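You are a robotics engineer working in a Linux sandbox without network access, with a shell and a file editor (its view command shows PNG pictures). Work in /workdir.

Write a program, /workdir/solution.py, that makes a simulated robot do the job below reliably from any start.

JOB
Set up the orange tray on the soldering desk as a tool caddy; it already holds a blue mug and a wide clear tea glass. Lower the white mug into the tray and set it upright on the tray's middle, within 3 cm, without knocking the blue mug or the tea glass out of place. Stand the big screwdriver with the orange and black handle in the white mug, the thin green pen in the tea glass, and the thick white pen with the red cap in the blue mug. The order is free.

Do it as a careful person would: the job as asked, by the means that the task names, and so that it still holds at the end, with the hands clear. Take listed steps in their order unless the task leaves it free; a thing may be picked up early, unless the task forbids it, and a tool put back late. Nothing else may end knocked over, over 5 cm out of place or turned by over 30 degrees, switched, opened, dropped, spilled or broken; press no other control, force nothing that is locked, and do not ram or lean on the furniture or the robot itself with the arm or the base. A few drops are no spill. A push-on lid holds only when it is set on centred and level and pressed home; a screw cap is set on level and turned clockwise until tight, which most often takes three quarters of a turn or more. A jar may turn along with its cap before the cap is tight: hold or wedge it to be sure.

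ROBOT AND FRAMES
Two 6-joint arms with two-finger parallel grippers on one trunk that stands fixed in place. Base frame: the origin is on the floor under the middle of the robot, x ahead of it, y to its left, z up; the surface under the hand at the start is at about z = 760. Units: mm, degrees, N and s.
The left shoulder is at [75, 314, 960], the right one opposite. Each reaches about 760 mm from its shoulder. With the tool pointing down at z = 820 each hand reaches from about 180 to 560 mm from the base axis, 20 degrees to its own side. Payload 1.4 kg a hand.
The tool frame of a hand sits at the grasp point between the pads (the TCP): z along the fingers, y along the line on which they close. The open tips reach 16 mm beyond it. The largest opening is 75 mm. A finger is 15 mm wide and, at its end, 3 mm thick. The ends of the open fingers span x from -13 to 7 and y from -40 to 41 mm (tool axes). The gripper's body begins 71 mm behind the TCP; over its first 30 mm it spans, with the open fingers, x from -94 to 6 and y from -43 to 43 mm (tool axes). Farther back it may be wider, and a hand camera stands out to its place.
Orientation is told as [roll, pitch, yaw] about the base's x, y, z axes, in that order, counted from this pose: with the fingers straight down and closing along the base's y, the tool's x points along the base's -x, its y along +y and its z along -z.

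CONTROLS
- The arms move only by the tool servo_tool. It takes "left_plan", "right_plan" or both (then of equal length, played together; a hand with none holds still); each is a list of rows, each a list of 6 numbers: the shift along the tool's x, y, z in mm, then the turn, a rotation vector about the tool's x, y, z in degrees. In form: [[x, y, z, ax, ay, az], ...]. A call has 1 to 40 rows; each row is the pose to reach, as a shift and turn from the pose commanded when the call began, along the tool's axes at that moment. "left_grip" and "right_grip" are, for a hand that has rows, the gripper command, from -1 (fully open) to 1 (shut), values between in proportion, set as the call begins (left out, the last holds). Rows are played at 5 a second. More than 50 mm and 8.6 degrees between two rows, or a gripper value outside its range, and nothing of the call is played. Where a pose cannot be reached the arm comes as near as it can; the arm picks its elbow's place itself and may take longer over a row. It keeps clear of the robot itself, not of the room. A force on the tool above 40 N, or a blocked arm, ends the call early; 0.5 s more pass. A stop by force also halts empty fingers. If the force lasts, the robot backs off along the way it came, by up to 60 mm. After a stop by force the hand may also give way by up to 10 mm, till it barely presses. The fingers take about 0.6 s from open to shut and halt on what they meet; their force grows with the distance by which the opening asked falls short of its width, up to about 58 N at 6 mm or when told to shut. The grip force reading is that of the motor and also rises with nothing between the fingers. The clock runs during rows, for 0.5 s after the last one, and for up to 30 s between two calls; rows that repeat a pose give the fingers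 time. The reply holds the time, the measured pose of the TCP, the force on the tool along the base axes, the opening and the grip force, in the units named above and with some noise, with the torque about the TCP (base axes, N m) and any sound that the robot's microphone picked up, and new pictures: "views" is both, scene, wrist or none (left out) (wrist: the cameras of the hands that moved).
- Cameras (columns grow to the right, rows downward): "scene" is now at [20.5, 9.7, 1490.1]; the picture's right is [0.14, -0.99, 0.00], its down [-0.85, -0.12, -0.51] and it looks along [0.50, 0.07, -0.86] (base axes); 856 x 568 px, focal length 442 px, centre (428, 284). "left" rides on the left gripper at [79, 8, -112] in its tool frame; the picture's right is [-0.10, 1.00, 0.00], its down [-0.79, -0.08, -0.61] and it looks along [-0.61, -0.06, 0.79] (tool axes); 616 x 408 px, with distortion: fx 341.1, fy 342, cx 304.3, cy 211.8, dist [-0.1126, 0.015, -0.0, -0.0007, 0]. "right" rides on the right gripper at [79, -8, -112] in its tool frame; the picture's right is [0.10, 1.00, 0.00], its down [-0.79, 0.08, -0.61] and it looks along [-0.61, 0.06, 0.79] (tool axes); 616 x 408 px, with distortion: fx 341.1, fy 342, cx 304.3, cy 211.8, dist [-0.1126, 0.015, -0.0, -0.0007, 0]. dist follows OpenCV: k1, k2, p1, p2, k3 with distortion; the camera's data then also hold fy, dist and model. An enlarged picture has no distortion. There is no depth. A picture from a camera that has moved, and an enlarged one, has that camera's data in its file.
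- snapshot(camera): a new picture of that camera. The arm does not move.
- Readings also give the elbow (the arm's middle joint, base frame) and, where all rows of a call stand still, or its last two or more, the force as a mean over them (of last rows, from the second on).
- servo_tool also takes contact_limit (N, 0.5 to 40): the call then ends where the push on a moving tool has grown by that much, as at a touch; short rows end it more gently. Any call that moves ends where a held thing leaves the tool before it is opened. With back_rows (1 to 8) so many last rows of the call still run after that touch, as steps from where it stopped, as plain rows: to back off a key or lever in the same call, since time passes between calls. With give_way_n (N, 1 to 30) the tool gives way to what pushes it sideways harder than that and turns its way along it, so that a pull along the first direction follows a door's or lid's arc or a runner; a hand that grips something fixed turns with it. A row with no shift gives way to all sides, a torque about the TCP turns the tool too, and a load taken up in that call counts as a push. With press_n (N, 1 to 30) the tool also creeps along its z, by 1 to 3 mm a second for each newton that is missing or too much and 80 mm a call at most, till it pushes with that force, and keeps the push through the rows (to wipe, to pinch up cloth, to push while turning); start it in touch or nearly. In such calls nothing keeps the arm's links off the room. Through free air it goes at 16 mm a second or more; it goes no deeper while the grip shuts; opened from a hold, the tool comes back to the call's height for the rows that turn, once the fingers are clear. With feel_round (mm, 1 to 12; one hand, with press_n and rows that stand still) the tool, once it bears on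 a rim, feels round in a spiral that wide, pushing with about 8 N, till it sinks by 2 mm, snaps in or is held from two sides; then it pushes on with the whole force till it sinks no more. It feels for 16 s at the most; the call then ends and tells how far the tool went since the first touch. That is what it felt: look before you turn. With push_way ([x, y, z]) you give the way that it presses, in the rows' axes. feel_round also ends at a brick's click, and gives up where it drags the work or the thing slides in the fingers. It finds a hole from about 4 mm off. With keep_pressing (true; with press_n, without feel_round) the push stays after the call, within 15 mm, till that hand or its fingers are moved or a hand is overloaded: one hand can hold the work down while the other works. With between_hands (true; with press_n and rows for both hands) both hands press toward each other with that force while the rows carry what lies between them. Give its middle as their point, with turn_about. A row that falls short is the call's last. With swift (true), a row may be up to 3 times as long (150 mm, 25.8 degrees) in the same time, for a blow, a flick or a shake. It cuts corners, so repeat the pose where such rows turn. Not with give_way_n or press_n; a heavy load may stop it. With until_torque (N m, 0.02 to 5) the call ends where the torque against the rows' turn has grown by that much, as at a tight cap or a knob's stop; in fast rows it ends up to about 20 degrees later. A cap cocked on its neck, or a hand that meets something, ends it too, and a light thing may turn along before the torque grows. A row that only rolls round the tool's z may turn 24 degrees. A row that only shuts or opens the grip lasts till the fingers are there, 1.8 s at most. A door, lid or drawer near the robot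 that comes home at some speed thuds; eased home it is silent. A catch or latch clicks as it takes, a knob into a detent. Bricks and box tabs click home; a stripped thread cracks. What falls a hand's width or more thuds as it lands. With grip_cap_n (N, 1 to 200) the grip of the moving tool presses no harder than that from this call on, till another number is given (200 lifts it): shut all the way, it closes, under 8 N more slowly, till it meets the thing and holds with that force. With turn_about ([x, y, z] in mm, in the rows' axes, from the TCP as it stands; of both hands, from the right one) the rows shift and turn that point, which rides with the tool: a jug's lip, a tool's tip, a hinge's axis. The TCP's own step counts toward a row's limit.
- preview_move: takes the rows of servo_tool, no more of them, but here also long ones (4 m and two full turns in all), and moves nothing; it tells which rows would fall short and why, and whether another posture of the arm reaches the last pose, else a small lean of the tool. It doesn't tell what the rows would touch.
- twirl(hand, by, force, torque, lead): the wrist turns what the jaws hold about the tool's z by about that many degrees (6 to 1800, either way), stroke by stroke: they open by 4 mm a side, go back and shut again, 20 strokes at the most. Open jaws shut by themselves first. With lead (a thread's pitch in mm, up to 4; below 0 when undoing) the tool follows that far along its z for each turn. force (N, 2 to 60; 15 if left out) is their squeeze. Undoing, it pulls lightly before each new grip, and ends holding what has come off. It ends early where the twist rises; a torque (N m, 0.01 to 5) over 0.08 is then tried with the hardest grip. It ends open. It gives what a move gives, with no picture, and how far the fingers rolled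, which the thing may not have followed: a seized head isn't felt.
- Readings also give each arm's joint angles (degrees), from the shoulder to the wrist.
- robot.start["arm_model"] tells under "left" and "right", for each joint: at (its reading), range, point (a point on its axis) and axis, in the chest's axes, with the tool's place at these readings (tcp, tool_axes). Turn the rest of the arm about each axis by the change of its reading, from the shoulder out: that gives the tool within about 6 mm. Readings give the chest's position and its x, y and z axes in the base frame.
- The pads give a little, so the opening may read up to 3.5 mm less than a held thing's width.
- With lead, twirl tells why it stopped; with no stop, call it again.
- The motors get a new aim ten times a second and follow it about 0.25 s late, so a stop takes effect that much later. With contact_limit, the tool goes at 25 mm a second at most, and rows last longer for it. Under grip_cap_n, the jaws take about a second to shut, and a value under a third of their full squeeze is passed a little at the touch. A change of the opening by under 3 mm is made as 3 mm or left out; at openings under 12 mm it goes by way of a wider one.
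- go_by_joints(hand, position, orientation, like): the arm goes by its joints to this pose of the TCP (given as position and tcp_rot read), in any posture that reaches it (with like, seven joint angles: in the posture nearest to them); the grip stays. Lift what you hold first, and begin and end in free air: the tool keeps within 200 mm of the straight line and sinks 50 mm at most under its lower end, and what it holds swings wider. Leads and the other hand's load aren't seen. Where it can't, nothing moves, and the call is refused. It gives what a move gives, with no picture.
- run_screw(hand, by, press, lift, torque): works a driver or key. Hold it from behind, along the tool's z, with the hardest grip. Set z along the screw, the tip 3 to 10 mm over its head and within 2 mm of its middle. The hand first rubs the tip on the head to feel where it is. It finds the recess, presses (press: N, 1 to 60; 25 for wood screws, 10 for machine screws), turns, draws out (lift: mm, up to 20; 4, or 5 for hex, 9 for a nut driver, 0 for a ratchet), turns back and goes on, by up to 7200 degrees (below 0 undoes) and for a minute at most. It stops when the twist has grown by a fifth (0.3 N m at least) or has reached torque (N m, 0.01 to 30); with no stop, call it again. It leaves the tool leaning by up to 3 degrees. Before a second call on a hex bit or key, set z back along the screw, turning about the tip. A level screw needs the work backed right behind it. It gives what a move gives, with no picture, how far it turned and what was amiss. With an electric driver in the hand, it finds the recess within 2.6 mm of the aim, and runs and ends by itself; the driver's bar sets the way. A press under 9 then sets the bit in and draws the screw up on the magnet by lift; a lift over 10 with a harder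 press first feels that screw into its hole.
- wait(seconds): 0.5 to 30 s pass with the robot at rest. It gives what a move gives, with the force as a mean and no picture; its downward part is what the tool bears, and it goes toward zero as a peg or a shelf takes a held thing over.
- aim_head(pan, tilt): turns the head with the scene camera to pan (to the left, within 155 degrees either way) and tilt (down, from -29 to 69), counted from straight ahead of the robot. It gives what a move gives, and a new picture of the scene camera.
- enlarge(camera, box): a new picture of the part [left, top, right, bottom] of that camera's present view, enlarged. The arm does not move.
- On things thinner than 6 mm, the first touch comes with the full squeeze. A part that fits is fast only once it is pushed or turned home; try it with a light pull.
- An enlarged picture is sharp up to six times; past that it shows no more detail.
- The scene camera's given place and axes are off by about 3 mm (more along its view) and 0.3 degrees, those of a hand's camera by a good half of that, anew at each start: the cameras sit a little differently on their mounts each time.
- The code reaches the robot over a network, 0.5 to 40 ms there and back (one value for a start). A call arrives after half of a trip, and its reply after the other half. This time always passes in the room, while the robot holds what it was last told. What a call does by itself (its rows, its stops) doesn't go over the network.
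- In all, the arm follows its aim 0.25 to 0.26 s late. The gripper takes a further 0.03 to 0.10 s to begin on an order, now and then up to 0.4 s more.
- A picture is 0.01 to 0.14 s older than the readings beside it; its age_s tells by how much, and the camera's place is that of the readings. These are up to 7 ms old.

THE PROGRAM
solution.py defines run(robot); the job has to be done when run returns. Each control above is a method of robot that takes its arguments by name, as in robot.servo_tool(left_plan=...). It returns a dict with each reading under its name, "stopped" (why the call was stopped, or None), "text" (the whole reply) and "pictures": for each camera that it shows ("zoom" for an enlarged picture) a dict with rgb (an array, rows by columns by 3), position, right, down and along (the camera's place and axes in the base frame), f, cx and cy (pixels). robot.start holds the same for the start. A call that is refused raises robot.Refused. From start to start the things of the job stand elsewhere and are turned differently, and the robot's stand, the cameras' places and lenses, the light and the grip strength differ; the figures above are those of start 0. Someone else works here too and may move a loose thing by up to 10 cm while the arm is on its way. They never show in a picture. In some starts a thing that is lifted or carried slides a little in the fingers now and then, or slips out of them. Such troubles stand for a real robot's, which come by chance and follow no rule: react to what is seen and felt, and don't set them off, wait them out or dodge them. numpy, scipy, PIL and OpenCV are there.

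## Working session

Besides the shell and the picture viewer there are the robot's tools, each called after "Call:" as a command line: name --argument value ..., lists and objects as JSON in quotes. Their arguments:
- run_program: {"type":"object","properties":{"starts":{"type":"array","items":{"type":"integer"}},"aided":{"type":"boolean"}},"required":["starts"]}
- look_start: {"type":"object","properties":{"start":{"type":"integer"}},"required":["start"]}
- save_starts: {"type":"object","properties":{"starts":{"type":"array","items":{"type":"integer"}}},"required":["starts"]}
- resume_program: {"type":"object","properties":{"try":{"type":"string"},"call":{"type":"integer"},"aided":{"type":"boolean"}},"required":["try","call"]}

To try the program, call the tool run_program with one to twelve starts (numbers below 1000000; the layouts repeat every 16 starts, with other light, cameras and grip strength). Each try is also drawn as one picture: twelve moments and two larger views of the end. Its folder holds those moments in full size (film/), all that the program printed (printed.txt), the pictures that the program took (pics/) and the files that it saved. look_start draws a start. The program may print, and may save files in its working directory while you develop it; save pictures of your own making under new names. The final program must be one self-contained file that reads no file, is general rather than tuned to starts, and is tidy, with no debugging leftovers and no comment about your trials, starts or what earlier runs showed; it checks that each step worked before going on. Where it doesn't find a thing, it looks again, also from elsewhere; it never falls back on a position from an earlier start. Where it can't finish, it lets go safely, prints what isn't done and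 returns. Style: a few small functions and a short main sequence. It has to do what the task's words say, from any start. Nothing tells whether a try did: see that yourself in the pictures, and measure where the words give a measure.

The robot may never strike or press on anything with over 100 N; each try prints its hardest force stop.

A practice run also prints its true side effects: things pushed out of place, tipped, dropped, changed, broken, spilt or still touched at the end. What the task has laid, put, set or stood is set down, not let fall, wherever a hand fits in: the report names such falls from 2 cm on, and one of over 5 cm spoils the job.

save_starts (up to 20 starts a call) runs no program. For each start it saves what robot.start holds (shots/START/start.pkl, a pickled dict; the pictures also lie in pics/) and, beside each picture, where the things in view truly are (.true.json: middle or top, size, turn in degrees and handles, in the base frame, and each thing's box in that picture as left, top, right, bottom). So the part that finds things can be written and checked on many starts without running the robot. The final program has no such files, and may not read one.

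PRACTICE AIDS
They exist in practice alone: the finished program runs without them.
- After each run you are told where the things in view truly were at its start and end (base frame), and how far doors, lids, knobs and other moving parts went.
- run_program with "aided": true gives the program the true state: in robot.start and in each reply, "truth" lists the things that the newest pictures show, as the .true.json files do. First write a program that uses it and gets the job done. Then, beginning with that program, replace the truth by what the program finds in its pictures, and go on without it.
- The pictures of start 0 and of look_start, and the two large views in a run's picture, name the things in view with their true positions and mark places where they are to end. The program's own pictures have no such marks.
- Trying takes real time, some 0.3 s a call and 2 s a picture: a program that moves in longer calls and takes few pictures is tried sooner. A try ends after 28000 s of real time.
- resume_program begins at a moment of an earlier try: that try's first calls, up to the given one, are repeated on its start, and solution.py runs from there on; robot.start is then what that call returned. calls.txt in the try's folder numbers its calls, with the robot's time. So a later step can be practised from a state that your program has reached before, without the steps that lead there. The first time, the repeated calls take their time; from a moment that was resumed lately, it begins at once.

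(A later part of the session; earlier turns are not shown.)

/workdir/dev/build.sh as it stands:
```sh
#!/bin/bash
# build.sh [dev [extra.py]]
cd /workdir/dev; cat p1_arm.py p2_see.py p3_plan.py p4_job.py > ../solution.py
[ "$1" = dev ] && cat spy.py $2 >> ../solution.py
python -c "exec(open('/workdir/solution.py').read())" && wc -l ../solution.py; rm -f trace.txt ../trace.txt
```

Call:
run_program --starts '[2,4,9,11,13,14]' --aided true

```text
start 2: the program ran to its end; ended at 1083 s after 486 calls; force stops 0; side effects: none; picture: runs/026_start2/film.png
truly, at the start (base frame, mm): mug middle [462.0, 391.0, 807.0], turned 0.0 degrees; dispatch tray top [545.0, 101.0, 763.0], turned -90.0 degrees; pen middle [471.0, -142.0, 765.0], turned -127.0 degrees; tea glass middle [554.0, 2.0, 809.0], turned -90.0 degrees; cross screwdriver middle [624.0, -290.0, 775.0], turned -14.0 degrees; flux pen middle [469.0, -288.0, 767.0], turned -85.0 degrees; mug middle [563.0, 198.0, 810.0], turned 0.0 degrees; cracked ballast board middle [500.0, -450.0, 772.0], turned -90.0 degrees; rechargeable cell middle [680.0, -390.0, 785.0], turned -90.0 degrees; new lamp module middle [500.0, -600.0, 790.0], turned -90.0 degrees; desk spares drawer middle [538.0, -500.0, 659.0], slid to 0.0 (shut 0.0, open 312.0); flat rechargeable cell middle [690.0, -430.0, 785.0], turned -90.0 degrees; white projector lens shutter middle [792.0, -346.0, 815.0], slid to 0.0 (shut 0.0, open 66.0); brass wool pot middle [695.0, 450.0, 769.0], turned -90.0 degrees; black meter probe middle [785.0, -450.0, 767.0], turned 0.0 degrees; dispatch tray middle [545.0, 101.0, 790.0], turned -90.0 degrees
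truly, at the end (base frame, mm): mug middle [553.0, 92.0, 810.0], turned -36.0 degrees; pen middle [553.0, 13.0, 832.0], turned -71.0 degrees; tea glass middle [554.0, 2.0, 809.0], turned -90.0 degrees; cross screwdriver middle [563.0, 104.0, 862.0], turned -166.0 degrees; flux pen middle [559.0, 213.0, 833.0], turned 52.0 degrees; mug middle [563.0, 198.0, 810.0], turned 0.0 degrees; new lamp module middle [500.0, -600.0, 790.0], turned -90.0 degrees; cracked ballast board middle [500.0, -450.0, 772.0], turned -90.0 degrees
truly, parts that move: desk spares drawer slides from 0 (shut) to 312 (open) mm: 0 at the start, 0 to 0 on the way, 0 at the end; white projector lens shutter slides from 0 (shut) to 66 (open) mm: 0 at the start, 0 to 0 on the way, 0 at the end; air conditioner remote battery lid turns from 0 (shut) to 105 (open) degrees: -0 at the start, -0 to -0 on the way, -0 at the end; solder spool reel turns from 0 (shut) to 360 (open) degrees: 0 at the start, 0 to 0 on the way, 0 at the end; air conditioner remote down button slides from 0 (shut) to 3 (open) mm: -0 at the start, -0 to -0 on the way, -0 at the end; air conditioner remote up button slides from 0 (shut) to 3 (open) mm: -0 at the start, -0 to -0 on the way, -0 at the end; air conditioner remote power button slides from 0 (shut) to 3 (open) mm: -0 at the start, -0 to -0 on the way, -0 at the end; multimeter range dial turns from 0 (shut) to 120 (open) degrees: 0 at the start, 0 to 0 on the way, 0 at the end
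Setback: test drop
SOUND thud
Setback: test drop
SOUND thud
Setback: test drop
SOUND thud
Setback: test drop
SOUND thud
Setback: test drop
Setback: the green pen does not go down into its place
SOUND thud
Setback: test drop
Setback: stopped in row 6 (right hand): the held thing left the tool; the commanded pose is now the measured one
Setback: the fingers do not reach the desk beside the screwdriver
Not in place: nothing

start 4: the program ran to its end; ended at 818 s after 363 calls; force stops 0; side effects: none; picture: runs/026_start4/film.png
truly, at the start (base frame, mm): mug middle [521.0, 444.0, 807.0], turned 0.0 degrees; dispatch tray top [495.0, 51.0, 763.0], turned -90.0 degrees; pen middle [459.0, -187.0, 765.0], turned -89.0 degrees; tea glass middle [504.0, -48.0, 809.0], turned -90.0 degrees; cross screwdriver middle [591.0, -295.0, 775.0], turned 71.0 degrees; flux pen middle [454.0, -320.0, 767.0], turned -13.0 degrees; mug middle [513.0, 148.0, 810.0], turned 0.0 degrees; cracked ballast board middle [450.0, -500.0, 772.0], turned -90.0 degrees; desk spares drawer middle [488.0, -550.0, 659.0], slid to 0.0 (shut 0.0, open 312.0); white projector lens shutter middle [742.0, -396.0, 815.0], slid to 0.0 (shut 0.0, open 66.0); brass wool pot middle [645.0, 400.0, 769.0], turned -90.0 degrees; dispatch tray middle [495.0, 51.0, 790.0], turned -90.0 degrees; soldering iron power switch middle [650.0, 710.0, 788.0], turned to -7.0 degrees (shut -7.0, open 7.0); iron cord switch middle [650.0, 710.0, 772.0], turned -90.0 degrees; white projector focus dial middle [800.0, -390.0, 868.0], turned to 0.0 degrees (shut 0.0, open 120.0); multimeter range dial middle [705.0, -570.0, 806.0], turned to 0.0 degrees (shut 0.0, open 120.0)
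truly, at the end (base frame, mm): mug middle [502.0, 41.0, 810.0], turned -39.0 degrees; dispatch tray top [495.0, 51.0, 763.0], turned -90.0 degrees; pen middle [511.0, -38.0, 832.0], turned 61.0 degrees; tea glass middle [504.0, -48.0, 809.0], turned -90.0 degrees; cross screwdriver middle [520.0, 44.0, 864.0], turned 168.0 degrees; flux pen middle [507.0, 163.0, 833.0], turned 58.0 degrees; mug middle [513.0, 148.0, 810.0], turned 0.0 degrees; new lamp module middle [450.0, -650.0, 790.0], turned -90.0 degrees; cracked ballast board middle [450.0, -500.0, 772.0], turned -90.0 degrees; desk spares drawer middle [488.0, -550.0, 659.0], slid to 0.0 (shut 0.0, open 312.0)
truly, parts that move: desk spares drawer slides from 0 (shut) to 312 (open) mm: 0 at the start, 0 to 0 on the way, 0 at the end; white projector lens shutter slides from 0 (shut) to 66 (open) mm: 0 at the start, 0 to 0 on the way, 0 at the end; soldering iron power switch turns from -7 (shut) to 7 (open) degrees: -7 at the start, -7 to -7 on the way, -7 at the end; white projector focus dial turns from 0 (shut) to 120 (open) degrees: 0 at the start, 0 to 0 on the way, 0 at the end; multimeter range dial turns from 0 (shut) to 120 (open) degrees: 0 at the start, 0 to 0 on the way, 0 at the end; white projector lamp cover turns from 0 (shut) to 105 (open) degrees: -0 at the start, -0 to -0 on the way, -0 at the end; air conditioner remote battery lid turns from 0 (shut) to 105 (open) degrees: -0 at the start, -0 to -0 on the way, -0 at the end; solder spool reel turns from 0 (shut) to 360 (open) degrees: 0 at the start, 0 to 0 on the way, 0 at the end
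SOUND thud
Setback: test drop
Setback: test drop
SOUND thud
Setback: test drop
SOUND thud
Setback: test drop
Setback: the screwdriver has slid in the fingers
Setback: stopped in row 9 (right hand): the held thing left the tool; the commanded pose is now the measured one
Setback: test drop
Setback: the fingers do not reach the desk beside the screwdriver
Setback: test drop
Not in place: nothing

start 9: the program ran to its end; ended at 768 s after 324 calls; force stops 0; side effects: none; picture: runs/026_start9/film.png
truly, at the start (base frame, mm): mug middle [506.0, 298.0, 807.0], turned 0.0 degrees; dispatch tray top [495.0, 51.0, 763.0], turned -90.0 degrees; pen middle [434.0, -195.0, 765.0], turned -92.0 degrees; tea glass middle [504.0, -48.0, 809.0], turned -90.0 degrees; cross screwdriver middle [543.0, -293.0, 775.0], turned 95.0 degrees; flux pen middle [390.0, -238.0, 767.0], turned -89.0 degrees; mug middle [513.0, 148.0, 810.0], turned 0.0 degrees; cracked ballast board middle [450.0, -500.0, 772.0], turned -90.0 degrees; desk spares drawer middle [488.0, -550.0, 659.0], slid to 0.0 (shut 0.0, open 312.0); white projector lens shutter middle [742.0, -396.0, 815.0], slid to 0.0 (shut 0.0, open 66.0); brass wool pot middle [645.0, 400.0, 769.0], turned -90.0 degrees; soldering iron power switch middle [650.0, 710.0, 788.0], turned to -7.0 degrees (shut -7.0, open 7.0); dispatch tray middle [495.0, 51.0, 790.0], turned -90.0 degrees; iron cord switch middle [650.0, 710.0, 772.0], turned -90.0 degrees; white projector focus dial middle [800.0, -390.0, 868.0], turned to 0.0 degrees (shut 0.0, open 120.0); multimeter range dial middle [705.0, -570.0, 806.0], turned to 0.0 degrees (shut 0.0, open 120.0)
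truly, at the end (base frame, mm): mug middle [504.0, 42.0, 810.0], turned -33.0 degrees; pen middle [417.0, -61.0, 769.0], turned 164.0 degrees; tea glass middle [504.0, -48.0, 809.0], turned -90.0 degrees; cross screwdriver middle [510.0, 82.0, 860.0], turned -121.0 degrees; flux pen middle [511.0, 158.0, 832.0], turned 39.0 degrees; mug middle [513.0, 148.0, 810.0], turned 0.0 degrees; new lamp module middle [450.0, -650.0, 790.0], turned -90.0 degrees; cracked ballast board middle [450.0, -500.0, 772.0], turned -90.0 degrees; desk spares drawer middle [488.0, -550.0, 659.0], slid to 0.0 (shut 0.0, open 312.0)
truly, parts that move: desk spares drawer slides from 0 (shut) to 312 (open) mm: 0 at the start, 0 to 0 on the way, 0 at the end; white projector lens shutter slides from 0 (shut) to 66 (open) mm: 0 at the start, 0 to 0 on the way, 0 at the end; soldering iron power switch turns from -7 (shut) to 7 (open) degrees: -7 at the start, -7 to -7 on the way, -7 at the end; white projector focus dial turns from 0 (shut) to 120 (open) degrees: 0 at the start, 0 to 0 on the way, 0 at the end; multimeter range dial turns from 0 (shut) to 120 (open) degrees: 0 at the start, 0 to 0 on the way, 0 at the end; white projector lamp cover turns from 0 (shut) to 105 (open) degrees: -0 at the start, -0 to -0 on the way, -0 at the end; air conditioner remote battery lid turns from 0 (shut) to 105 (open) degrees: -0 at the start, -0 to -0 on the way, -0 at the end; solder spool reel turns from 0 (shut) to 360 (open) degrees: 0 at the start, 0 to 0 on the way, 0 at the end
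Setback: test drop
SOUND thud
Setback: test drop
SOUND thud
Setback: test drop
Setback: test drop
Setback: the green pen is no longer where it was
Setback: test drop
Setback: test drop
Setback: the green pen is no longer where it was
Setback: the green pen is no longer where it was
Setback: the green pen is no longer where it was
Setback: the green pen is no longer where it was
Setback: the green pen is no longer where it was
Setback: no grip on the green pen can be reached
Not in place: green pen

start 11: the program ran to its end; ended at 671 s after 304 calls; force stops 0; side effects: none; picture: runs/026_start11/film.png
truly, at the start (base frame, mm): mug middle [499.0, 359.0, 807.0], turned 0.0 degrees; dispatch tray top [595.0, 51.0, 763.0], turned -90.0 degrees; pen middle [559.0, -181.0, 765.0], turned -108.0 degrees; tea glass middle [604.0, -48.0, 809.0], turned -90.0 degrees; cross screwdriver middle [655.0, -230.0, 775.0], turned -68.0 degrees; flux pen middle [470.0, -290.0, 767.0], turned 96.0 degrees; mug middle [613.0, 148.0, 810.0], turned 0.0 degrees; cracked ballast board middle [550.0, -500.0, 772.0], turned -90.0 degrees; rechargeable cell middle [730.0, -440.0, 785.0], turned -90.0 degrees; desk spares drawer middle [588.0, -550.0, 659.0], slid to 0.0 (shut 0.0, open 312.0); new lamp module middle [550.0, -650.0, 790.0], turned -90.0 degrees; dispatch tray middle [595.0, 51.0, 790.0], turned -90.0 degrees
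truly, at the end (base frame, mm): mug middle [600.0, 38.0, 810.0], turned -37.0 degrees; pen middle [608.0, -37.0, 832.0], turned -126.0 degrees; tea glass middle [604.0, -48.0, 809.0], turned -90.0 degrees; cross screwdriver middle [666.0, -133.0, 815.0], turned -104.0 degrees; flux pen middle [604.0, 154.0, 834.0], turned -162.0 degrees; mug middle [613.0, 148.0, 810.0], turned 0.0 degrees; new lamp module middle [550.0, -650.0, 790.0], turned -90.0 degrees; cracked ballast board middle [550.0, -500.0, 772.0], turned -90.0 degrees
truly, parts that move: desk spares drawer slides from 0 (shut) to 312 (open) mm: 0 at the start, 0 to 0 on the way, 0 at the end; air conditioner remote battery lid turns from 0 (shut) to 105 (open) degrees: -0 at the start, -0 to -0 on the way, -0 at the end; solder spool reel turns from 0 (shut) to 360 (open) degrees: 0 at the start, 0 to 0 on the way, 0 at the end; air conditioner remote down button slides from 0 (shut) to 3 (open) mm: -0 at the start, -0 to -0 on the way, -0 at the end; shutter key fob down button slides from 0 (shut) to 3 (open) mm: -0 at the start, -0 to -0 on the way, -0 at the end; air conditioner remote up button slides from 0 (shut) to 3 (open) mm: -0 at the start, -0 to -0 on the way, -0 at the end; air conditioner remote power button slides from 0 (shut) to 3 (open) mm: -0 at the start, -0 to -0 on the way, -0 at the end; white projector lens shutter slides from 0 (shut) to 66 (open) mm: 0 at the start, 0 to 0 on the way, 0 at the end
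Setback: the white mug is no longer where it was
SOUND thud
Setback: test drop
Setback: test drop
SOUND thud
Setback: test drop
Setback: stopped in row 5 (right hand): the held thing left the tool; the commanded pose is now the measured one
SOUND thud
Setback: test drop
Setback: no grip on the screwdriver can be reached
Setback: no grip on the screwdriver can be reached
Setback: no grip on the screwdriver can be reached
Setback: no grip on the screwdriver can be reached
Setback: no grip on the screwdriver can be reached
Setback: no grip on the screwdriver can be reached
Setback: no grip on the screwdriver can be reached
Setback: no grip on the screwdriver can be reached
Not in place: screwdriver

start 13: the program ran to its end; ended at 671 s after 292 calls; force stops 0; side effects: none; picture: runs/026_start13/film.png
truly, at the start (base frame, mm): mug middle [467.0, 282.0, 807.0], turned 0.0 degrees; dispatch tray top [445.0, 51.0, 763.0], turned -90.0 degrees; pen middle [441.0, -255.0, 765.0], turned 88.0 degrees; tea glass middle [454.0, -48.0, 809.0], turned -90.0 degrees; cross screwdriver middle [505.0, -220.0, 775.0], turned 84.0 degrees; flux pen middle [340.0, -313.0, 767.0], turned 78.0 degrees; mug middle [463.0, 148.0, 810.0], turned 0.0 degrees; solder spool reel middle [595.0, 275.0, 800.0], turned to 0.0 degrees (shut 0.0, open 360.0); solder spool middle [595.0, 285.0, 790.0], turned -90.0 degrees; cracked ballast board middle [400.0, -500.0, 772.0], turned -90.0 degrees; brass wool pot middle [595.0, 400.0, 769.0], turned -90.0 degrees; dispatch tray middle [445.0, 51.0, 790.0], turned -90.0 degrees; flat rechargeable cell middle [590.0, -480.0, 785.0], turned -90.0 degrees; white projector lens shutter middle [692.0, -396.0, 815.0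], slid to 0.0 (shut 0.0, open 66.0); pry stick middle [694.0, 196.0, 763.0], turned -75.0 degrees; desk spares drawer middle [438.0, -550.0, 659.0], slid to 0.0 (shut 0.0, open 312.0)
truly, at the end (base frame, mm): mug middle [450.0, 38.0, 810.0], turned -36.0 degrees; pen middle [459.0, -37.0, 833.0], turned 69.0 degrees; tea glass middle [454.0, -48.0, 809.0], turned -90.0 degrees; cross screwdriver middle [658.0, -162.0, 771.0], turned 95.0 degrees; flux pen middle [424.0, -98.0, 769.0], turned -180.0 degrees; mug middle [463.0, 148.0, 810.0], turned 0.0 degrees; new lamp module middle [400.0, -650.0, 790.0], turned -90.0 degrees; cracked ballast board middle [400.0, -500.0, 772.0], turned -90.0 degrees; desk spares drawer middle [438.0, -550.0, 659.0], slid to 0.0 (shut 0.0, open 312.0); flat rechargeable cell middle [590.0, -480.0, 785.0], turned -90.0 degrees; rechargeable cell middle [580.0, -440.0, 785.0], turned -90.0 degrees
truly, parts that move: solder spool reel turns from 0 (shut) to 360 (open) degrees: 0 at the start, 0 to 0 on the way, 0 at the end; white projector lens shutter slides from 0 (shut) to 66 (open) mm: 0 at the start, 0 to 0 on the way, 0 at the end; desk spares drawer slides from 0 (shut) to 312 (open) mm: 0 at the start, 0 to 0 on the way, 0 at the end; white projector focus dial turns from 0 (shut) to 120 (open) degrees: 0 at the start, 0 to 0 on the way, 0 at the end; multimeter range dial turns from 0 (shut) to 120 (open) degrees: 0 at the start, 0 to 0 on the way, 0 at the end; white projector lamp cover turns from 0 (shut) to 105 (open) degrees: -0 at the start, -0 to -0 on the way, -0 at the end; air conditioner remote battery lid turns from 0 (shut) to 105 (open) degrees: -0 at the start, -0 to -0 on the way, -0 at the end; air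 conditioner remote down button slides from 0 (shut) to 3 (open) mm: -0 at the start, -0 to -0 on the way, -0 at the end
Setback: test drop
Setback: test drop
Setback: no grip on the white pen can be reached
SOUND thud
Setback: test drop
Setback: test drop
SOUND thud
Setback: test drop
Setback: test drop
Setback: no grip on the screwdriver can be reached
Setback: no grip on the white pen can be reached
Setback: no grip on the white pen can be reached
Setback: no grip on the white pen can be reached
Setback: no grip on the screwdriver can be reached
Setback: no grip on the screwdriver can be reached
Setback: no grip on the screwdriver can be reached
Setback: no grip on the white pen can be reached
Setback: no grip on the white pen can be reached
Setback: no grip on the white pen can be reached
Setback: no grip on the screwdriver can be reached
Setback: no grip on the screwdriver can be reached
Setback: no grip on the screwdriver can be reached
Not in place: white pen, screwdriver

start 14: the program ran to its end; ended at 889 s after 397 calls; force stops 0; side effects: pen was dropped, not set down; elec screwdriver was dropped, not set down; picture: runs/026_start14/film.png
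truly, at the start (base frame, mm): mug middle [396.0, 204.0, 807.0], turned 0.0 degrees; dispatch tray top [495.0, 1.0, 763.0], turned -90.0 degrees; pen middle [488.0, -254.0, 765.0], turned 95.0 degrees; tea glass middle [504.0, -98.0, 809.0], turned -90.0 degrees; cross screwdriver middle [598.0, -308.0, 775.0], turned 52.0 degrees; flux pen middle [411.0, -382.0, 767.0], turned -28.0 degrees; mug middle [513.0, 98.0, 810.0], turned 0.0 degrees; solder spool reel middle [645.0, 225.0, 800.0], turned to 0.0 degrees (shut 0.0, open 360.0); brass wool pot middle [645.0, 350.0, 769.0], turned -90.0 degrees; solder spool middle [645.0, 235.0, 790.0], turned -90.0 degrees; cracked ballast board middle [450.0, -550.0, 772.0], turned -90.0 degrees; rechargeable cell middle [630.0, -490.0, 785.0], turned -90.0 degrees; dispatch tray middle [495.0, 1.0, 790.0], turned -90.0 degrees; flat rechargeable cell middle [640.0, -530.0, 785.0], turned -90.0 degrees; white projector lens shutter middle [742.0, -446.0, 815.0], slid to 0.0 (shut 0.0, open 66.0); desk spares drawer middle [488.0, -600.0, 659.0], slid to 0.0 (shut 0.0, open 312.0)
truly, at the end (base frame, mm): mug middle [502.0, 6.0, 810.0], turned 21.0 degrees; pen middle [509.0, -85.0, 831.0], turned 75.0 degrees; tea glass middle [504.0, -97.0, 809.0], turned -90.0 degrees; cross screwdriver middle [547.0, -165.0, 775.0], turned 179.0 degrees; flux pen middle [510.0, 111.0, 833.0], turned -141.0 degrees; mug middle [513.0, 99.0, 810.0], turned 0.0 degrees; cracked ballast board middle [450.0, -550.0, 772.0], turned -90.0 degrees; new lamp module middle [450.0, -700.0, 790.0], turned -90.0 degrees; desk spares drawer middle [488.0, -600.0, 659.0], slid to 0.0 (shut 0.0, open 312.0)
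truly, parts that move: solder spool reel turns from 0 (shut) to 360 (open) degrees: 0 at the start, 0 to 0 on the way, 0 at the end; white projector lens shutter slides from 0 (shut) to 66 (open) mm: 0 at the start, 0 to 0 on the way, 0 at the end; desk spares drawer slides from 0 (shut) to 312 (open) mm: 0 at the start, 0 to 0 on the way, 0 at the end; air conditioner remote battery lid turns from 0 (shut) to 105 (open) degrees: -0 at the start, -0 to -0 on the way, -0 at the end; white projector lamp cover turns from 0 (shut) to 105 (open) degrees: -0 at the start, -0 to -0 on the way, -0 at the end; white projector focus dial turns from 0 (shut) to 120 (open) degrees: 0 at the start, 0 to 0 on the way, 0 at the end; air conditioner remote down button slides from 0 (shut) to 3 (open) mm: -0 at the start, -0 to -0 on the way, -0 at the end; air conditioner remote up button slides from 0 (shut) to 3 (open) mm: -0 at the start, -0 to -0 on the way, -0 at the end
SOUND thud
Setback: test drop
SOUND thud
Setback: test drop
Setback: test drop
SOUND thud
Setback: test drop
Setback: test drop
Setback: the fingers do not reach the desk beside the screwdriver
Setback: the screwdriver is no longer where it was
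Setback: the fingers do not reach the desk beside the screwdriver
Setback: the screwdriver has slid in the fingers
SOUND thud
Setback: test drop
Setback: no grip on the screwdriver can be reached
Setback: no grip on the screwdriver can be reached
Not in place: screwdriver
```

```bash
cd /workdir/dev; ./build.sh; cat t22.py; export OPENBLAS_NUM_THREADS=1; python t22.py 2>&1 | tail -30; grep -h "DROP\|LANDED" ../runs/026_start{9,11,13,14}/trace.txt | cut -c1-120
```

```text
972 ../solution.py
import pickle, glob, numpy as np
for f in sorted(glob.glob('../runs/0[12]*_start*/log.pkl')):
    try: L = pickle.load(open(f,'rb'))[0]
    except Exception as e: continue
    if not isinstance(L, list): continue
    last = {}
    for i, e in enumerate(L):
        if len(e) != 3: break
        k, a, r = e
        for s in ('left','right'):
            if a.get(s+'_grip') == 1: last[s] = np.array(r[s+'_position'])
            if r.get('stopped') and 'left the tool' in r['stopped'] and s + ' hand' in r['stopped']:
                print(f.split('/')[2], i, s, (np.array(r[s+'_position']) - last[s]).round(), r['stopped'][:18], len(a[s+'_plan']))
015_start2 101 right [ 6.  1. 54.] stopped in row 9 ( 9
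015_start2 133 right [ 7.  2. 54.] stopped in row 9 ( 9
015_start4 100 right [ 23.  56. 206.] stopped in row 15  40
017_start2 143 right [20. 23. 83.] stopped in row 7 ( 34
017_start2 160 right [ 8. -0. 40.] stopped in row 8 ( 9
018_start11 21 left [-9. -6. 83.] stopped in row 15  18
019_start12 54 right [ 65.  53. 174.] stopped in row 10  34
021_start18 142 right [-46.  -9.  66.] stopped in row 14  28
021_start18 162 right [  8.  10. 114.] stopped in row 8 ( 34
021_start22 112 right [ 26.  50. 107.] stopped in row 8 ( 34
022_start23 49 right [ 7. -2. 47.] stopped in row 9 ( 9
025_start4 165 right [15.  6. 69.] stopped in row 4 ( 40
025_start8 122 right [ 5.  3. 40.] stopped in row 8 ( 9
025_start8 225 right [ 47.  44. 116.] stopped in row 9 ( 38
026_start11 155 right [13.  2. 80.] stopped in row 5 ( 13
026_start2 429 right [18. 29. 91.] stopped in row 6 ( 26
026_start4 221 right [ 2. -3. 45.] stopped in row 9 ( 9
[56 t128] DROP white pen from [ 471. -170.  910.] origin [ 391. -244.  768.]
[62 t136] LANDED white pen [573.0, -148.0, 769.0] tray [497.  46.] seen [ 575. -155.  768.]
[77 t175] DROP white pen from [ 575. -185. 1051.] origin [ 575. -155.  768.]
[83 t185] LANDED white pen [593.0, -178.0, 767.0] tray [497.  46.] seen [ 595. -186.  768.]
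[132 t302] DROP green pen from [ 419. -141.  858.] origin [ 387. -173.  765.]
[139 t312] LANDED green pen [404.0, -141.0, 764.0] tray [497.  44.] seen [ 402. -147.  765.]
[153 t348] DROP green pen from [476. -63. 984.] origin [ 402. -147.  765.]
[159 t357] LANDED green pen [417.0, -61.0, 769.0] tray [497.  44.] seen [424. -68. 765.]
[189 t432] DROP screwdriver from [ 559. -308.  848.] origin [ 547. -331.  772.]
[196 t442] LANDED screwdriver [641.0, -208.0, 768.0] tray [497.  44.] seen [ 670. -231.  772.]
[210 t481] DROP screwdriver from [ 477. -269.  860.] origin [ 670. -231.  772.]
[217 t494] LANDED screwdriver [522.0, -343.0, 768.0] tray [497.  44.] seen [ 547. -332.  772.]
[65 t150] DROP white pen from [ 570. -114.  950.] origin [ 466. -289.  768.]
[71 t160] LANDED white pen [516.0, -163.0, 769.0] tray [589.  52.] seen [ 511. -161.  768.]
[86 t194] DROP white pen from [ 540. -147.  854.] origin [ 511. -161.  768.]
[93 t205] LANDED white pen [538.0, -148.0, 769.0] tray [589.  52.] seen [ 534. -147.  768.]
[135 t307] DROP green pen from [ 528. -196.  899.] origin [ 478. -247.  765.]
[142 t316] LANDED green pen [595.0, -175.0, 765.0] tray [589.  52.] seen [ 587. -171.  765.]
[205 t462] DROP screwdriver from [ 661. -105.  930.] origin [ 639. -200.  772.]
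[211 t473] LANDED screwdriver [666.0, -133.0, 815.0] tray [589.  52.] seen [ 715. -117.  772.]
[55 t124] DROP white pen from [ 457. -127.  919.] origin [ 354. -318.  768.]
[61 t133] LANDED white pen [387.0, -148.0, 768.0] tray [456.  49.] seen [ 401. -151.  768.]
[75 t168] DROP white pen from [ 431. -123.  865.] origin [ 401. -152.  768.]
[82 t178] LANDED white pen [424.0, -98.0, 769.0] tray [456.  53.] seen None
[113 t259] DROP green pen from [ 454. -132.  947.] origin [ 454. -261.  765.]
[119 t268] LANDED green pen [577.0, -148.0, 768.0] tray [456.  53.] seen [ 598. -152.  765.]
[138 t315] DROP green pen from [ 571. -101.  898.] origin [ 598. -152.  765.]
[145 t325] LANDED green pen [530.0, -140.0, 770.0] tray [456.  53.] seen [ 555. -145.  765.]
[188 t426] DROP screwdriver from [ 536. -227.  887.] origin [ 518. -255.  772.]
[195 t435] LANDED screwdriver [636.0, -181.0, 768.0] tray [456.  49.] seen [ 671. -214.  772.]
[209 t473] DROP screwdriver from [ 669. -206.  853.] origin [ 671. -214.  772.]
[216 t487] LANDED screwdriver [658.0, -162.0, 771.0] tray [456.  53.] seen [ 685. -197.  772.]
[54 t124] DROP white pen from [ 499. -321.  882.] origin [ 414. -381.  768.]
[60 t131] LANDED white pen [477.0, -275.0, 775.0] tray [498.   7.] seen [ 488. -276.  768.]
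[80 t177] DROP white pen from [ 576. -133.  947.] origin [ 488. -279.  768.]
[86 t186] LANDED white pen [563.0, -223.0, 767.0] tray [495.   6.] seen [ 567. -221.  768.]
[128 t287] DROP green pen from [ 513. -123.  964.] origin [ 494. -254.  765.]
[134 t296] LANDED green pen [512.0, -293.0, 772.0] tray [498.   6.] seen [ 522. -293.  765.]
[153 t339] DROP green pen from [ 531. -214.  878.] origin [ 523. -290.  765.]
[160 t349] LANDED green pen [535.0, -222.0, 764.0] tray [498.   6.] seen [ 536. -217.  765.]
[204 t457] DROP screwdriver from [ 583. -228.  953.] origin [ 585. -330.  772.]
[210 t465] LANDED screwdriver [605.0, -150.0, 816.0] tray [497.   6.] seen [ 636. -181.  772.]
[383 t864] DROP screwdriver from [ 532. -237. 1008.] origin [ 501. -314.  772.]
[389 t872] LANDED screwdriver [547.0, -165.0, 775.0] tray [497.   4.] seen [ 581. -162.  772.]
```

```bash
cd /workdir/dev; ./build.sh dev; mkdir -p old4; cp p?_*.py old4/
```

```text
1076 ../solution.py
```

Call:
run_program --starts '[41,42,44,45,46,47,50,51]'

```text
start 41: the program ran to its end; ended at 314 s after 134 calls; force stops 0; side effects: none; picture: runs/027_start41/film.png
truly, at the start (base frame, mm): mug middle [506.0, 298.0, 807.0], turned 0.0 degrees; dispatch tray top [495.0, 51.0, 763.0], turned -90.0 degrees; pen middle [434.0, -195.0, 765.0], turned -92.0 degrees; tea glass middle [504.0, -48.0, 809.0], turned -90.0 degrees; cross screwdriver middle [543.0, -293.0, 775.0], turned 95.0 degrees; flux pen middle [390.0, -238.0, 767.0], turned -89.0 degrees; mug middle [513.0, 148.0, 810.0], turned 0.0 degrees; cracked ballast board middle [450.0, -500.0, 772.0], turned -90.0 degrees; desk spares drawer middle [488.0, -550.0, 659.0], slid to 0.0 (shut 0.0, open 312.0);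 white projector lens shutter middle [742.0, -396.0, 815.0], slid to 0.0 (shut 0.0, open 66.0); brass wool pot middle [645.0, 400.0, 769.0], turned -90.0 degrees; soldering iron power switch middle [650.0, 710.0, 788.0], turned to -7.0 degrees (shut -7.0, open 7.0); dispatch tray middle [495.0, 51.0, 790.0], turned -90.0 degrees; iron cord switch middle [650.0, 710.0, 772.0], turned -90.0 degrees; white projector focus dial middle [800.0, -390.0, 868.0], turned to 0.0 degrees (shut 0.0, open 120.0); solder spool reel middle [645.0, 275.0, 800.0], turned to 0.0 degrees (shut 0.0, open 360.0)
truly, at the end (base frame, mm): mug middle [512.0, 40.0, 810.0], turned -39.0 degrees; pen middle [512.0, -37.0, 831.0], turned 61.0 degrees; tea glass middle [504.0, -48.0, 809.0], turned -90.0 degrees; cross screwdriver middle [520.0, 74.0, 864.0], turned -133.0 degrees; flux pen middle [499.0, 154.0, 834.0], turned 17.0 degrees; mug middle [513.0, 148.0, 810.0], turned 0.0 degrees; new lamp module middle [450.0, -650.0, 790.0], turned -90.0 degrees; cracked ballast board middle [450.0, -500.0, 772.0], turned -90.0 degrees; desk spares drawer middle [488.0, -550.0, 659.0], slid to 0.0 (shut 0.0, open 312.0)
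truly, parts that move: desk spares drawer slides from 0 (shut) to 312 (open) mm: 0 at the start, 0 to 0 on the way, 0 at the end; white projector lens shutter slides from 0 (shut) to 66 (open) mm: 0 at the start, 0 to 0 on the way, 0 at the end; soldering iron power switch turns from -7 (shut) to 7 (open) degrees: -7 at the start, -7 to -7 on the way, -7 at the end; white projector focus dial turns from 0 (shut) to 120 (open) degrees: 0 at the start, 0 to 0 on the way, 0 at the end; solder spool reel turns from 0 (shut) to 360 (open) degrees: 0 at the start, 0 to 0 on the way, 0 at the end; white projector lamp cover turns from 0 (shut) to 105 (open) degrees: -0 at the start, -0 to -0 on the way, -0 at the end; air conditioner remote battery lid turns from 0 (shut) to 105 (open) degrees: -0 at the start, -0 to -0 on the way, -0 at the end; air conditioner remote down button slides from 0 (shut) to 3 (open) mm: -0 at the start, -0 to -0 on the way, -0 at the end
Not in place: nothing

start 42: the program ran to its end; ended at 328 s after 141 calls; force stops 0; side effects: none; picture: runs/027_start42/film.png
truly, at the start (base frame, mm): mug middle [476.0, 296.0, 807.0], turned 0.0 degrees; dispatch tray top [545.0, 1.0, 763.0], turned -90.0 degrees; pen middle [488.0, -386.0, 765.0], turned -150.0 degrees; tea glass middle [554.0, -98.0, 809.0], turned -90.0 degrees; cross screwdriver middle [633.0, -364.0, 775.0], turned -107.0 degrees; flux pen middle [495.0, -272.0, 767.0], turned -118.0 degrees; mug middle [563.0, 98.0, 810.0], turned 0.0 degrees; cracked ballast board middle [500.0, -550.0, 772.0], turned -90.0 degrees; solder spool reel middle [695.0, 225.0, 800.0], turned to 0.0 degrees (shut 0.0, open 360.0); brass wool pot middle [695.0, 350.0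, 769.0], turned -90.0 degrees; solder spool middle [695.0, 235.0, 790.0], turned -90.0 degrees; dispatch tray middle [545.0, 1.0, 790.0], turned -90.0 degrees; flat rechargeable cell middle [690.0, -530.0, 785.0], turned -90.0 degrees; desk spares drawer middle [538.0, -600.0, 659.0], slid to 0.0 (shut 0.0, open 312.0); white projector lens shutter middle [792.0, -446.0, 815.0], slid to 0.0 (shut 0.0, open 66.0); pry stick middle [794.0, 146.0, 763.0], turned -75.0 degrees
truly, at the end (base frame, mm): mug middle [552.0, -9.0, 810.0], turned -30.0 degrees; pen middle [555.0, -84.0, 831.0], turned -125.0 degrees; tea glass middle [554.0, -98.0, 809.0], turned -90.0 degrees; cross screwdriver middle [560.0, 22.0, 864.0], turned -132.0 degrees; flux pen middle [566.0, 101.0, 834.0], turned -14.0 degrees; mug middle [563.0, 98.0, 810.0], turned 0.0 degrees; cracked ballast board middle [500.0, -550.0, 772.0], turned -90.0 degrees; new lamp module middle [500.0, -700.0, 790.0], turned -90.0 degrees; desk spares drawer middle [538.0, -600.0, 659.0], slid to 0.0 (shut 0.0, open 312.0)
truly, parts that move: solder spool reel turns from 0 (shut) to 360 (open) degrees: 0 at the start, 0 to 0 on the way, 0 at the end; desk spares drawer slides from 0 (shut) to 312 (open) mm: 0 at the start, 0 to 0 on the way, 0 at the end; white projector lens shutter slides from 0 (shut) to 66 (open) mm: 0 at the start, 0 to 0 on the way, 0 at the end; air conditioner remote battery lid turns from 0 (shut) to 105 (open) degrees: -0 at the start, -0 to -0 on the way, -0 at the end; air conditioner remote down button slides from 0 (shut) to 3 (open) mm: -0 at the start, -0 to -0 on the way, -0 at the end; shutter key fob down button slides from 0 (shut) to 3 (open) mm: -0 at the start, -0 to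 -0 on the way, -0 at the end; soldering iron power switch turns from -7 (shut) to 7 (open) degrees: -7 at the start, -7 to -7 on the way, -7 at the end; shutter key fob stop button slides from 0 (shut) to 3 (open) mm: -0 at the start, -0 to -0 on the way, -0 at the end
Setback: the white mug is no longer where it was
Not in place: nothing

start 44: the program ran to its end; ended at 306 s after 131 calls; force stops 0; side effects: none; picture: runs/027_start44/film.png
truly, at the start (base frame, mm): mug middle [495.0, 458.0, 807.0], turned 0.0 degrees; dispatch tray top [495.0, 101.0, 763.0], turned -90.0 degrees; pen middle [570.0, -104.0, 765.0], turned -9.0 degrees; tea glass middle [504.0, 2.0, 809.0], turned -90.0 degrees; cross screwdriver middle [516.0, -306.0, 775.0], turned 155.0 degrees; flux pen middle [390.0, -130.0, 767.0], turned 136.0 degrees; mug middle [513.0, 198.0, 810.0], turned 0.0 degrees; cracked ballast board middle [450.0, -450.0, 772.0], turned -90.0 degrees; rechargeable cell middle [630.0, -390.0, 785.0], turned -90.0 degrees; desk spares drawer middle [488.0, -500.0, 659.0], slid to 0.0 (shut 0.0, open 312.0); new lamp module middle [450.0, -600.0, 790.0], turned -90.0 degrees; white projector lens shutter middle [742.0, -346.0, 815.0], slid to 0.0 (shut 0.0, open 66.0); brass wool pot middle [645.0, 450.0, 769.0], turned -90.0 degrees; black meter probe middle [735.0, -450.0, 767.0], turned 0.0 degrees; white projector focus dial middle [800.0, -340.0, 868.0], turned to 0.0 degrees (shut 0.0, open 120.0); soldering iron power switch middle [650.0, 760.0, 788.0], turned to -7.0 degrees (shut -7.0, open 7.0)
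truly, at the end (base frame, mm): mug middle [495.0, 87.0, 810.0], turned -129.0 degrees; dispatch tray top [495.0, 101.0, 763.0], turned -90.0 degrees; pen middle [494.0, 11.0, 831.0], turned -64.0 degrees; tea glass middle [504.0, 2.0, 809.0], turned -90.0 degrees; cross screwdriver middle [536.0, 116.0, 864.0], turned -149.0 degrees; flux pen middle [509.0, 208.0, 834.0], turned -161.0 degrees; mug middle [513.0, 198.0, 810.0], turned 0.0 degrees; new lamp module middle [450.0, -600.0, 790.0], turned -90.0 degrees; cracked ballast board middle [450.0, -450.0, 772.0], turned -90.0 degrees; desk spares drawer middle [488.0, -500.0, 659.0], slid to 0.0 (shut 0.0, open 312.0)
truly, parts that move: desk spares drawer slides from 0 (shut) to 312 (open) mm: 0 at the start, 0 to 0 on the way, 0 at the end; white projector lens shutter slides from 0 (shut) to 66 (open) mm: 0 at the start, 0 to 0 on the way, 0 at the end; white projector focus dial turns from 0 (shut) to 120 (open) degrees: 0 at the start, 0 to 0 on the way, 0 at the end; soldering iron power switch turns from -7 (shut) to 7 (open) degrees: -7 at the start, -7 to -7 on the way, -7 at the end; air conditioner remote battery lid turns from 0 (shut) to 105 (open) degrees: -0 at the start, -0 to -0 on the way, -0 at the end; solder spool reel turns from 0 (shut) to 360 (open) degrees: 0 at the start, 0 to 0 on the way, 0 at the end; air conditioner remote down button slides from 0 (shut) to 3 (open) mm: -0 at the start, -0 to -0 on the way, -0 at the end; shutter key fob down button slides from 0 (shut) to 3 (open) mm: -0 at the start, -0 to -0 on the way, -0 at the end
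Not in place: nothing

start 45: the program ran to its end; ended at 325 s after 140 calls; force stops 0; side effects: none; picture: runs/027_start45/film.png
truly, at the start (base frame, mm): mug middle [467.0, 282.0, 807.0], turned 0.0 degrees; dispatch tray top [445.0, 51.0, 763.0], turned -90.0 degrees; pen middle [441.0, -255.0, 765.0], turned 88.0 degrees; tea glass middle [454.0, -48.0, 809.0], turned -90.0 degrees; cross screwdriver middle [505.0, -220.0, 775.0], turned 84.0 degrees; flux pen middle [340.0, -313.0, 767.0], turned 78.0 degrees; mug middle [463.0, 148.0, 810.0], turned 0.0 degrees; solder spool reel middle [595.0, 275.0, 800.0], turned to 0.0 degrees (shut 0.0, open 360.0); solder spool middle [595.0, 285.0, 790.0], turned -90.0 degrees; cracked ballast board middle [400.0, -500.0, 772.0], turned -90.0 degrees; brass wool pot middle [595.0, 400.0, 769.0], turned -90.0 degrees; dispatch tray middle [445.0, 51.0, 790.0], turned -90.0 degrees; flat rechargeable cell middle [590.0, -480.0, 785.0], turned -90.0 degrees; white projector lens shutter middle [692.0, -396.0, 815.0], slid to 0.0 (shut 0.0, open 66.0); pry stick middle [694.0, 196.0, 763.0], turned -75.0 degrees; desk spares drawer middle [438.0, -550.0, 659.0], slid to 0.0 (shut 0.0, open 312.0)
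truly, at the end (base frame, mm): mug middle [436.0, 35.0, 810.0], turned -137.0 degrees; dispatch tray top [445.0, 51.0, 763.0], turned -90.0 degrees; pen middle [457.0, -36.0, 831.0], turned -108.0 degrees; tea glass middle [454.0, -47.0, 809.0], turned -90.0 degrees; cross screwdriver middle [479.0, 60.0, 864.0], turned -157.0 degrees; flux pen middle [454.0, 159.0, 834.0], turned 19.0 degrees; mug middle [463.0, 148.0, 810.0], turned 0.0 degrees; new lamp module middle [400.0, -650.0, 790.0], turned -90.0 degrees; cracked ballast board middle [400.0, -500.0, 772.0], turned -90.0 degrees; desk spares drawer middle [438.0, -550.0, 659.0], slid to 0.0 (shut 0.0, open 312.0); flat rechargeable cell middle [590.0, -480.0, 785.0], turned -90.0 degrees; rechargeable cell middle [580.0, -440.0, 785.0], turned -90.0 degrees
truly, parts that move: solder spool reel turns from 0 (shut) to 360 (open) degrees: 0 at the start, 0 to 0 on the way, 0 at the end; white projector lens shutter slides from 0 (shut) to 66 (open) mm: 0 at the start, 0 to 0 on the way, 0 at the end; desk spares drawer slides from 0 (shut) to 312 (open) mm: 0 at the start, 0 to 0 on the way, 0 at the end; white projector focus dial turns from 0 (shut) to 120 (open) degrees: 0 at the start, 0 to 0 on the way, 0 at the end; multimeter range dial turns from 0 (shut) to 120 (open) degrees: 0 at the start, 0 to 0 on the way, 0 at the end; white projector lamp cover turns from 0 (shut) to 105 (open) degrees: -0 at the start, -0 to -0 on the way, -0 at the end; air conditioner remote battery lid turns from 0 (shut) to 105 (open) degrees: -0 at the start, -0 to -0 on the way, -0 at the end; air conditioner remote down button slides from 0 (shut) to 3 (open) mm: -0 at the start, -0 to -0 on the way, -0 at the end
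Setback: the white mug is no longer where it was
Not in place: nothing

start 46: the program ran to its end; ended at 297 s after 129 calls; force stops 0; side effects: none; picture: runs/027_start46/film.png
truly, at the start (base frame, mm): mug middle [396.0, 204.0, 807.0], turned 0.0 degrees; dispatch tray top [495.0, 1.0, 763.0], turned -90.0 degrees; pen middle [488.0, -254.0, 765.0], turned 95.0 degrees; tea glass middle [504.0, -98.0, 809.0], turned -90.0 degrees; cross screwdriver middle [598.0, -308.0, 775.0], turned 52.0 degrees; flux pen middle [411.0, -382.0, 767.0], turned -28.0 degrees; mug middle [513.0, 98.0, 810.0], turned 0.0 degrees; solder spool reel middle [645.0, 225.0, 800.0], turned to 0.0 degrees (shut 0.0, open 360.0); brass wool pot middle [645.0, 350.0, 769.0], turned -90.0 degrees; solder spool middle [645.0, 235.0, 790.0], turned -90.0 degrees; cracked ballast board middle [450.0, -550.0, 772.0], turned -90.0 degrees; dispatch tray middle [495.0, 1.0, 790.0], turned -90.0 degrees; flat rechargeable cell middle [640.0, -530.0, 785.0], turned -90.0 degrees; white projector lens shutter middle [742.0, -446.0, 815.0], slid to 0.0 (shut 0.0, open 66.0); desk spares drawer middle [488.0, -600.0, 659.0], slid to 0.0 (shut 0.0, open 312.0); pry stick middle [744.0, 146.0, 763.0], turned -75.0 degrees
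truly, at the end (base frame, mm): mug middle [501.0, 3.0, 810.0], turned 22.0 degrees; pen middle [501.0, -86.0, 831.0], turned -88.0 degrees; tea glass middle [504.0, -98.0, 809.0], turned -90.0 degrees; cross screwdriver middle [516.0, 7.0, 863.0], turned -173.0 degrees; flux pen middle [513.0, 106.0, 833.0], turned 19.0 degrees; mug middle [513.0, 98.0, 810.0], turned 0.0 degrees; cracked ballast board middle [450.0, -550.0, 772.0], turned -90.0 degrees; new lamp module middle [450.0, -700.0, 790.0], turned -90.0 degrees; desk spares drawer middle [488.0, -600.0, 659.0], slid to 0.0 (shut 0.0, open 312.0)
truly, parts that move: solder spool reel turns from 0 (shut) to 360 (open) degrees: 0 at the start, 0 to 0 on the way, 0 at the end; white projector lens shutter slides from 0 (shut) to 66 (open) mm: 0 at the start, 0 to 0 on the way, 0 at the end; desk spares drawer slides from 0 (shut) to 312 (open) mm: 0 at the start, 0 to 0 on the way, 0 at the end; air conditioner remote battery lid turns from 0 (shut) to 105 (open) degrees: -0 at the start, -0 to -0 on the way, -0 at the end; white projector lamp cover turns from 0 (shut) to 105 (open) degrees: -0 at the start, -0 to -0 on the way, -0 at the end; white projector focus dial turns from 0 (shut) to 120 (open) degrees: 0 at the start, 0 to 0 on the way, 0 at the end; air conditioner remote down button slides from 0 (shut) to 3 (open) mm: -0 at the start, -0 to -0 on the way, -0 at the end; air conditioner remote up button slides from 0 (shut) to 3 (open) mm: -0 at the start, -0 to -0 on the way, -0 at the end
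Not in place: nothing

start 47: the program ran to its end; ended at 326 s after 139 calls; force stops 0; side effects: none; picture: runs/027_start47/film.png
truly, at the start (base frame, mm): mug middle [422.0, 219.0, 807.0], turned 0.0 degrees; dispatch tray top [495.0, 1.0, 763.0], turned -90.0 degrees; pen middle [485.0, -301.0, 765.0], turned -104.0 degrees; tea glass middle [504.0, -98.0, 809.0], turned -90.0 degrees; cross screwdriver middle [584.0, -359.0, 775.0], turned -99.0 degrees; flux pen middle [399.0, -232.0, 767.0], turned -108.0 degrees; mug middle [513.0, 98.0, 810.0], turned 0.0 degrees; solder spool reel middle [645.0, 225.0, 800.0], turned to 0.0 degrees (shut 0.0, open 360.0); brass wool pot middle [645.0, 350.0, 769.0], turned -90.0 degrees; cracked ballast board middle [450.0, -550.0, 772.0], turned -90.0 degrees; solder spool middle [645.0, 235.0, 790.0], turned -90.0 degrees; rechargeable cell middle [630.0, -490.0, 785.0], turned -90.0 degrees; dispatch tray middle [495.0, 1.0, 790.0], turned -90.0 degrees; flat rechargeable cell middle [640.0, -530.0, 785.0], turned -90.0 degrees; desk spares drawer middle [488.0, -600.0, 659.0], slid to 0.0 (shut 0.0, open 312.0); pry stick middle [744.0, 146.0, 763.0], turned -75.0 degrees
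truly, at the end (base frame, mm): mug middle [506.0, -9.0, 810.0], turned -35.0 degrees; pen middle [515.0, -92.0, 832.0], turned 36.0 degrees; tea glass middle [504.0, -98.0, 809.0], turned -90.0 degrees; cross screwdriver middle [515.0, 22.0, 864.0], turned -144.0 degrees; flux pen middle [505.0, 107.0, 834.0], turned 18.0 degrees; mug middle [513.0, 98.0, 810.0], turned 0.0 degrees; cracked ballast board middle [450.0, -550.0, 772.0], turned -90.0 degrees; new lamp module middle [450.0, -700.0, 790.0], turned -90.0 degrees; desk spares drawer middle [488.0, -600.0, 659.0], slid to 0.0 (shut 0.0, open 312.0)
truly, parts that move: solder spool reel turns from 0 (shut) to 360 (open) degrees: 0 at the start, 0 to 0 on the way, 0 at the end; desk spares drawer slides from 0 (shut) to 312 (open) mm: 0 at the start, 0 to 0 on the way, 0 at the end; air conditioner remote battery lid turns from 0 (shut) to 105 (open) degrees: -0 at the start, -0 to -0 on the way, -0 at the end; white projector lamp cover turns from 0 (shut) to 105 (open) degrees: -0 at the start, -0 to -0 on the way, -0 at the end; air conditioner remote down button slides from 0 (shut) to 3 (open) mm: -0 at the start, -0 to -0 on the way, -0 at the end; air conditioner remote up button slides from 0 (shut) to 3 (open) mm: -0 at the start, -0 to -0 on the way, -0 at the end; air conditioner remote power button slides from 0 (shut) to 3 (open) mm: -0 at the start, -0 to -0 on the way, -0 at the end; white projector lens shutter slides from 0 (shut) to 66 (open) mm: 0 at the start, 0 to 0 on the way, 0 at the end
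Setback: the green pen is no longer where it was
Not in place: nothing

start 50: the program ran to its end; ended at 363 s after 160 calls; force stops 0; side effects: none; picture: runs/027_start50/film.png
truly, at the start (base frame, mm): mug middle [462.0, 391.0, 807.0], turned 0.0 degrees; dispatch tray top [545.0, 101.0, 763.0], turned -90.0 degrees; pen middle [471.0, -142.0, 765.0], turned -127.0 degrees; tea glass middle [554.0, 2.0, 809.0], turned -90.0 degrees; cross screwdriver middle [624.0, -290.0, 775.0], turned -14.0 degrees; flux pen middle [469.0, -288.0, 767.0], turned -85.0 degrees; mug middle [563.0, 198.0, 810.0], turned 0.0 degrees; cracked ballast board middle [500.0, -450.0, 772.0], turned -90.0 degrees; rechargeable cell middle [680.0, -390.0, 785.0], turned -90.0 degrees; desk spares drawer middle [538.0, -500.0, 659.0], slid to 0.0 (shut 0.0, open 312.0); new lamp module middle [500.0, -600.0, 790.0], turned -90.0 degrees; flat rechargeable cell middle [690.0, -430.0, 785.0], turned -90.0 degrees; white projector lens shutter middle [792.0, -346.0, 815.0], slid to 0.0 (shut 0.0, open 66.0); brass wool pot middle [695.0, 450.0, 769.0], turned -90.0 degrees; dispatch tray middle [545.0, 101.0, 790.0], turned -90.0 degrees
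truly, at the end (base frame, mm): mug middle [553.0, 91.0, 810.0], turned -31.0 degrees; pen middle [552.0, 28.0, 842.0], turned 93.0 degrees; tea glass middle [554.0, 2.0, 809.0], turned -90.0 degrees; cross screwdriver middle [562.0, 120.0, 864.0], turned -144.0 degrees; flux pen middle [555.0, 207.0, 834.0], turned -161.0 degrees; mug middle [563.0, 198.0, 810.0], turned 0.0 degrees; new lamp module middle [500.0, -600.0, 790.0], turned -90.0 degrees; cracked ballast board middle [500.0, -450.0, 772.0], turned -90.0 degrees; desk spares drawer middle [538.0, -500.0, 659.0], slid to 0.0 (shut 0.0, open 312.0)
truly, parts that move: desk spares drawer slides from 0 (shut) to 312 (open) mm: 0 at the start, 0 to 0 on the way, 0 at the end; white projector lens shutter slides from 0 (shut) to 66 (open) mm: 0 at the start, 0 to 0 on the way, 0 at the end; air conditioner remote battery lid turns from 0 (shut) to 105 (open) degrees: -0 at the start, -0 to -0 on the way, -0 at the end; solder spool reel turns from 0 (shut) to 360 (open) degrees: 0 at the start, 0 to 0 on the way, 0 at the end; air conditioner remote down button slides from 0 (shut) to 3 (open) mm: -0 at the start, -0 to -0 on the way, -0 at the end; air conditioner remote up button slides from 0 (shut) to 3 (open) mm: -0 at the start, -0 to -0 on the way, -0 at the end; air conditioner remote power button slides from 0 (shut) to 3 (open) mm: -0 at the start, -0 to -0 on the way, -0 at the end; multimeter range dial turns from 0 (shut) to 120 (open) degrees: 0 at the start, 0 to 0 on the way, 0 at the end
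Not in place: nothing

start 51: the program ran to its end; ended at 304 s after 128 calls; force stops 0; side effects: none; picture: runs/027_start51/film.png
truly, at the start (base frame, mm): mug middle [551.0, 350.0, 807.0], turned 0.0 degrees; dispatch tray top [545.0, 51.0, 763.0], turned -90.0 degrees; pen middle [414.0, -179.0, 765.0], turned 87.0 degrees; tea glass middle [554.0, -48.0, 809.0], turned -90.0 degrees; cross screwdriver middle [598.0, -226.0, 775.0], turned 81.0 degrees; flux pen middle [474.0, -195.0, 767.0], turned -112.0 degrees; mug middle [563.0, 148.0, 810.0], turned 0.0 degrees; cracked ballast board middle [500.0, -500.0, 772.0], turned -90.0 degrees; desk spares drawer middle [538.0, -550.0, 659.0], slid to 0.0 (shut 0.0, open 312.0); dispatch tray middle [545.0, 51.0, 790.0], turned -90.0 degrees; white projector lens shutter middle [792.0, -396.0, 815.0], slid to 0.0 (shut 0.0, open 66.0); brass wool pot middle [695.0, 400.0, 769.0], turned -90.0 degrees; soldering iron power switch middle [700.0, 710.0, 788.0], turned to -7.0 degrees (shut -7.0, open 7.0); iron cord switch middle [700.0, 710.0, 772.0], turned -90.0 degrees
truly, at the end (base frame, mm): mug middle [553.0, 38.0, 810.0], turned -34.0 degrees; pen middle [557.0, -36.0, 831.0], turned -124.0 degrees; tea glass middle [554.0, -48.0, 809.0], turned -90.0 degrees; cross screwdriver middle [570.0, 58.0, 864.0], turned -153.0 degrees; flux pen middle [555.0, 155.0, 834.0], turned 17.0 degrees; mug middle [563.0, 148.0, 810.0], turned 0.0 degrees; new lamp module middle [500.0, -650.0, 790.0], turned -90.0 degrees; cracked ballast board middle [500.0, -500.0, 772.0], turned -90.0 degrees
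truly, parts that move: desk spares drawer slides from 0 (shut) to 312 (open) mm: 0 at the start, 0 to 0 on the way, 0 at the end; white projector lens shutter slides from 0 (shut) to 66 (open) mm: 0 at the start, 0 to 0 on the way, 0 at the end; soldering iron power switch turns from -7 (shut) to 7 (open) degrees: -7 at the start, -7 to -7 on the way, -7 at the end; air conditioner remote battery lid turns from 0 (shut) to 105 (open) degrees: -0 at the start, -0 to -0 on the way, -0 at the end; solder spool reel turns from 0 (shut) to 360 (open) degrees: 0 at the start, 0 to 0 on the way, 0 at the end; air conditioner remote down button slides from 0 (shut) to 3 (open) mm: -0 at the start, -0 to -0 on the way, -0 at the end; shutter key fob down button slides from 0 (shut) to 3 (open) mm: -0 at the start, -0 to -0 on the way, -0 at the end; shutter key fob stop button slides from 0 (shut) to 3 (open) mm: -0 at the start, -0 to -0 on the way, -0 at the end
Not in place: nothing
```

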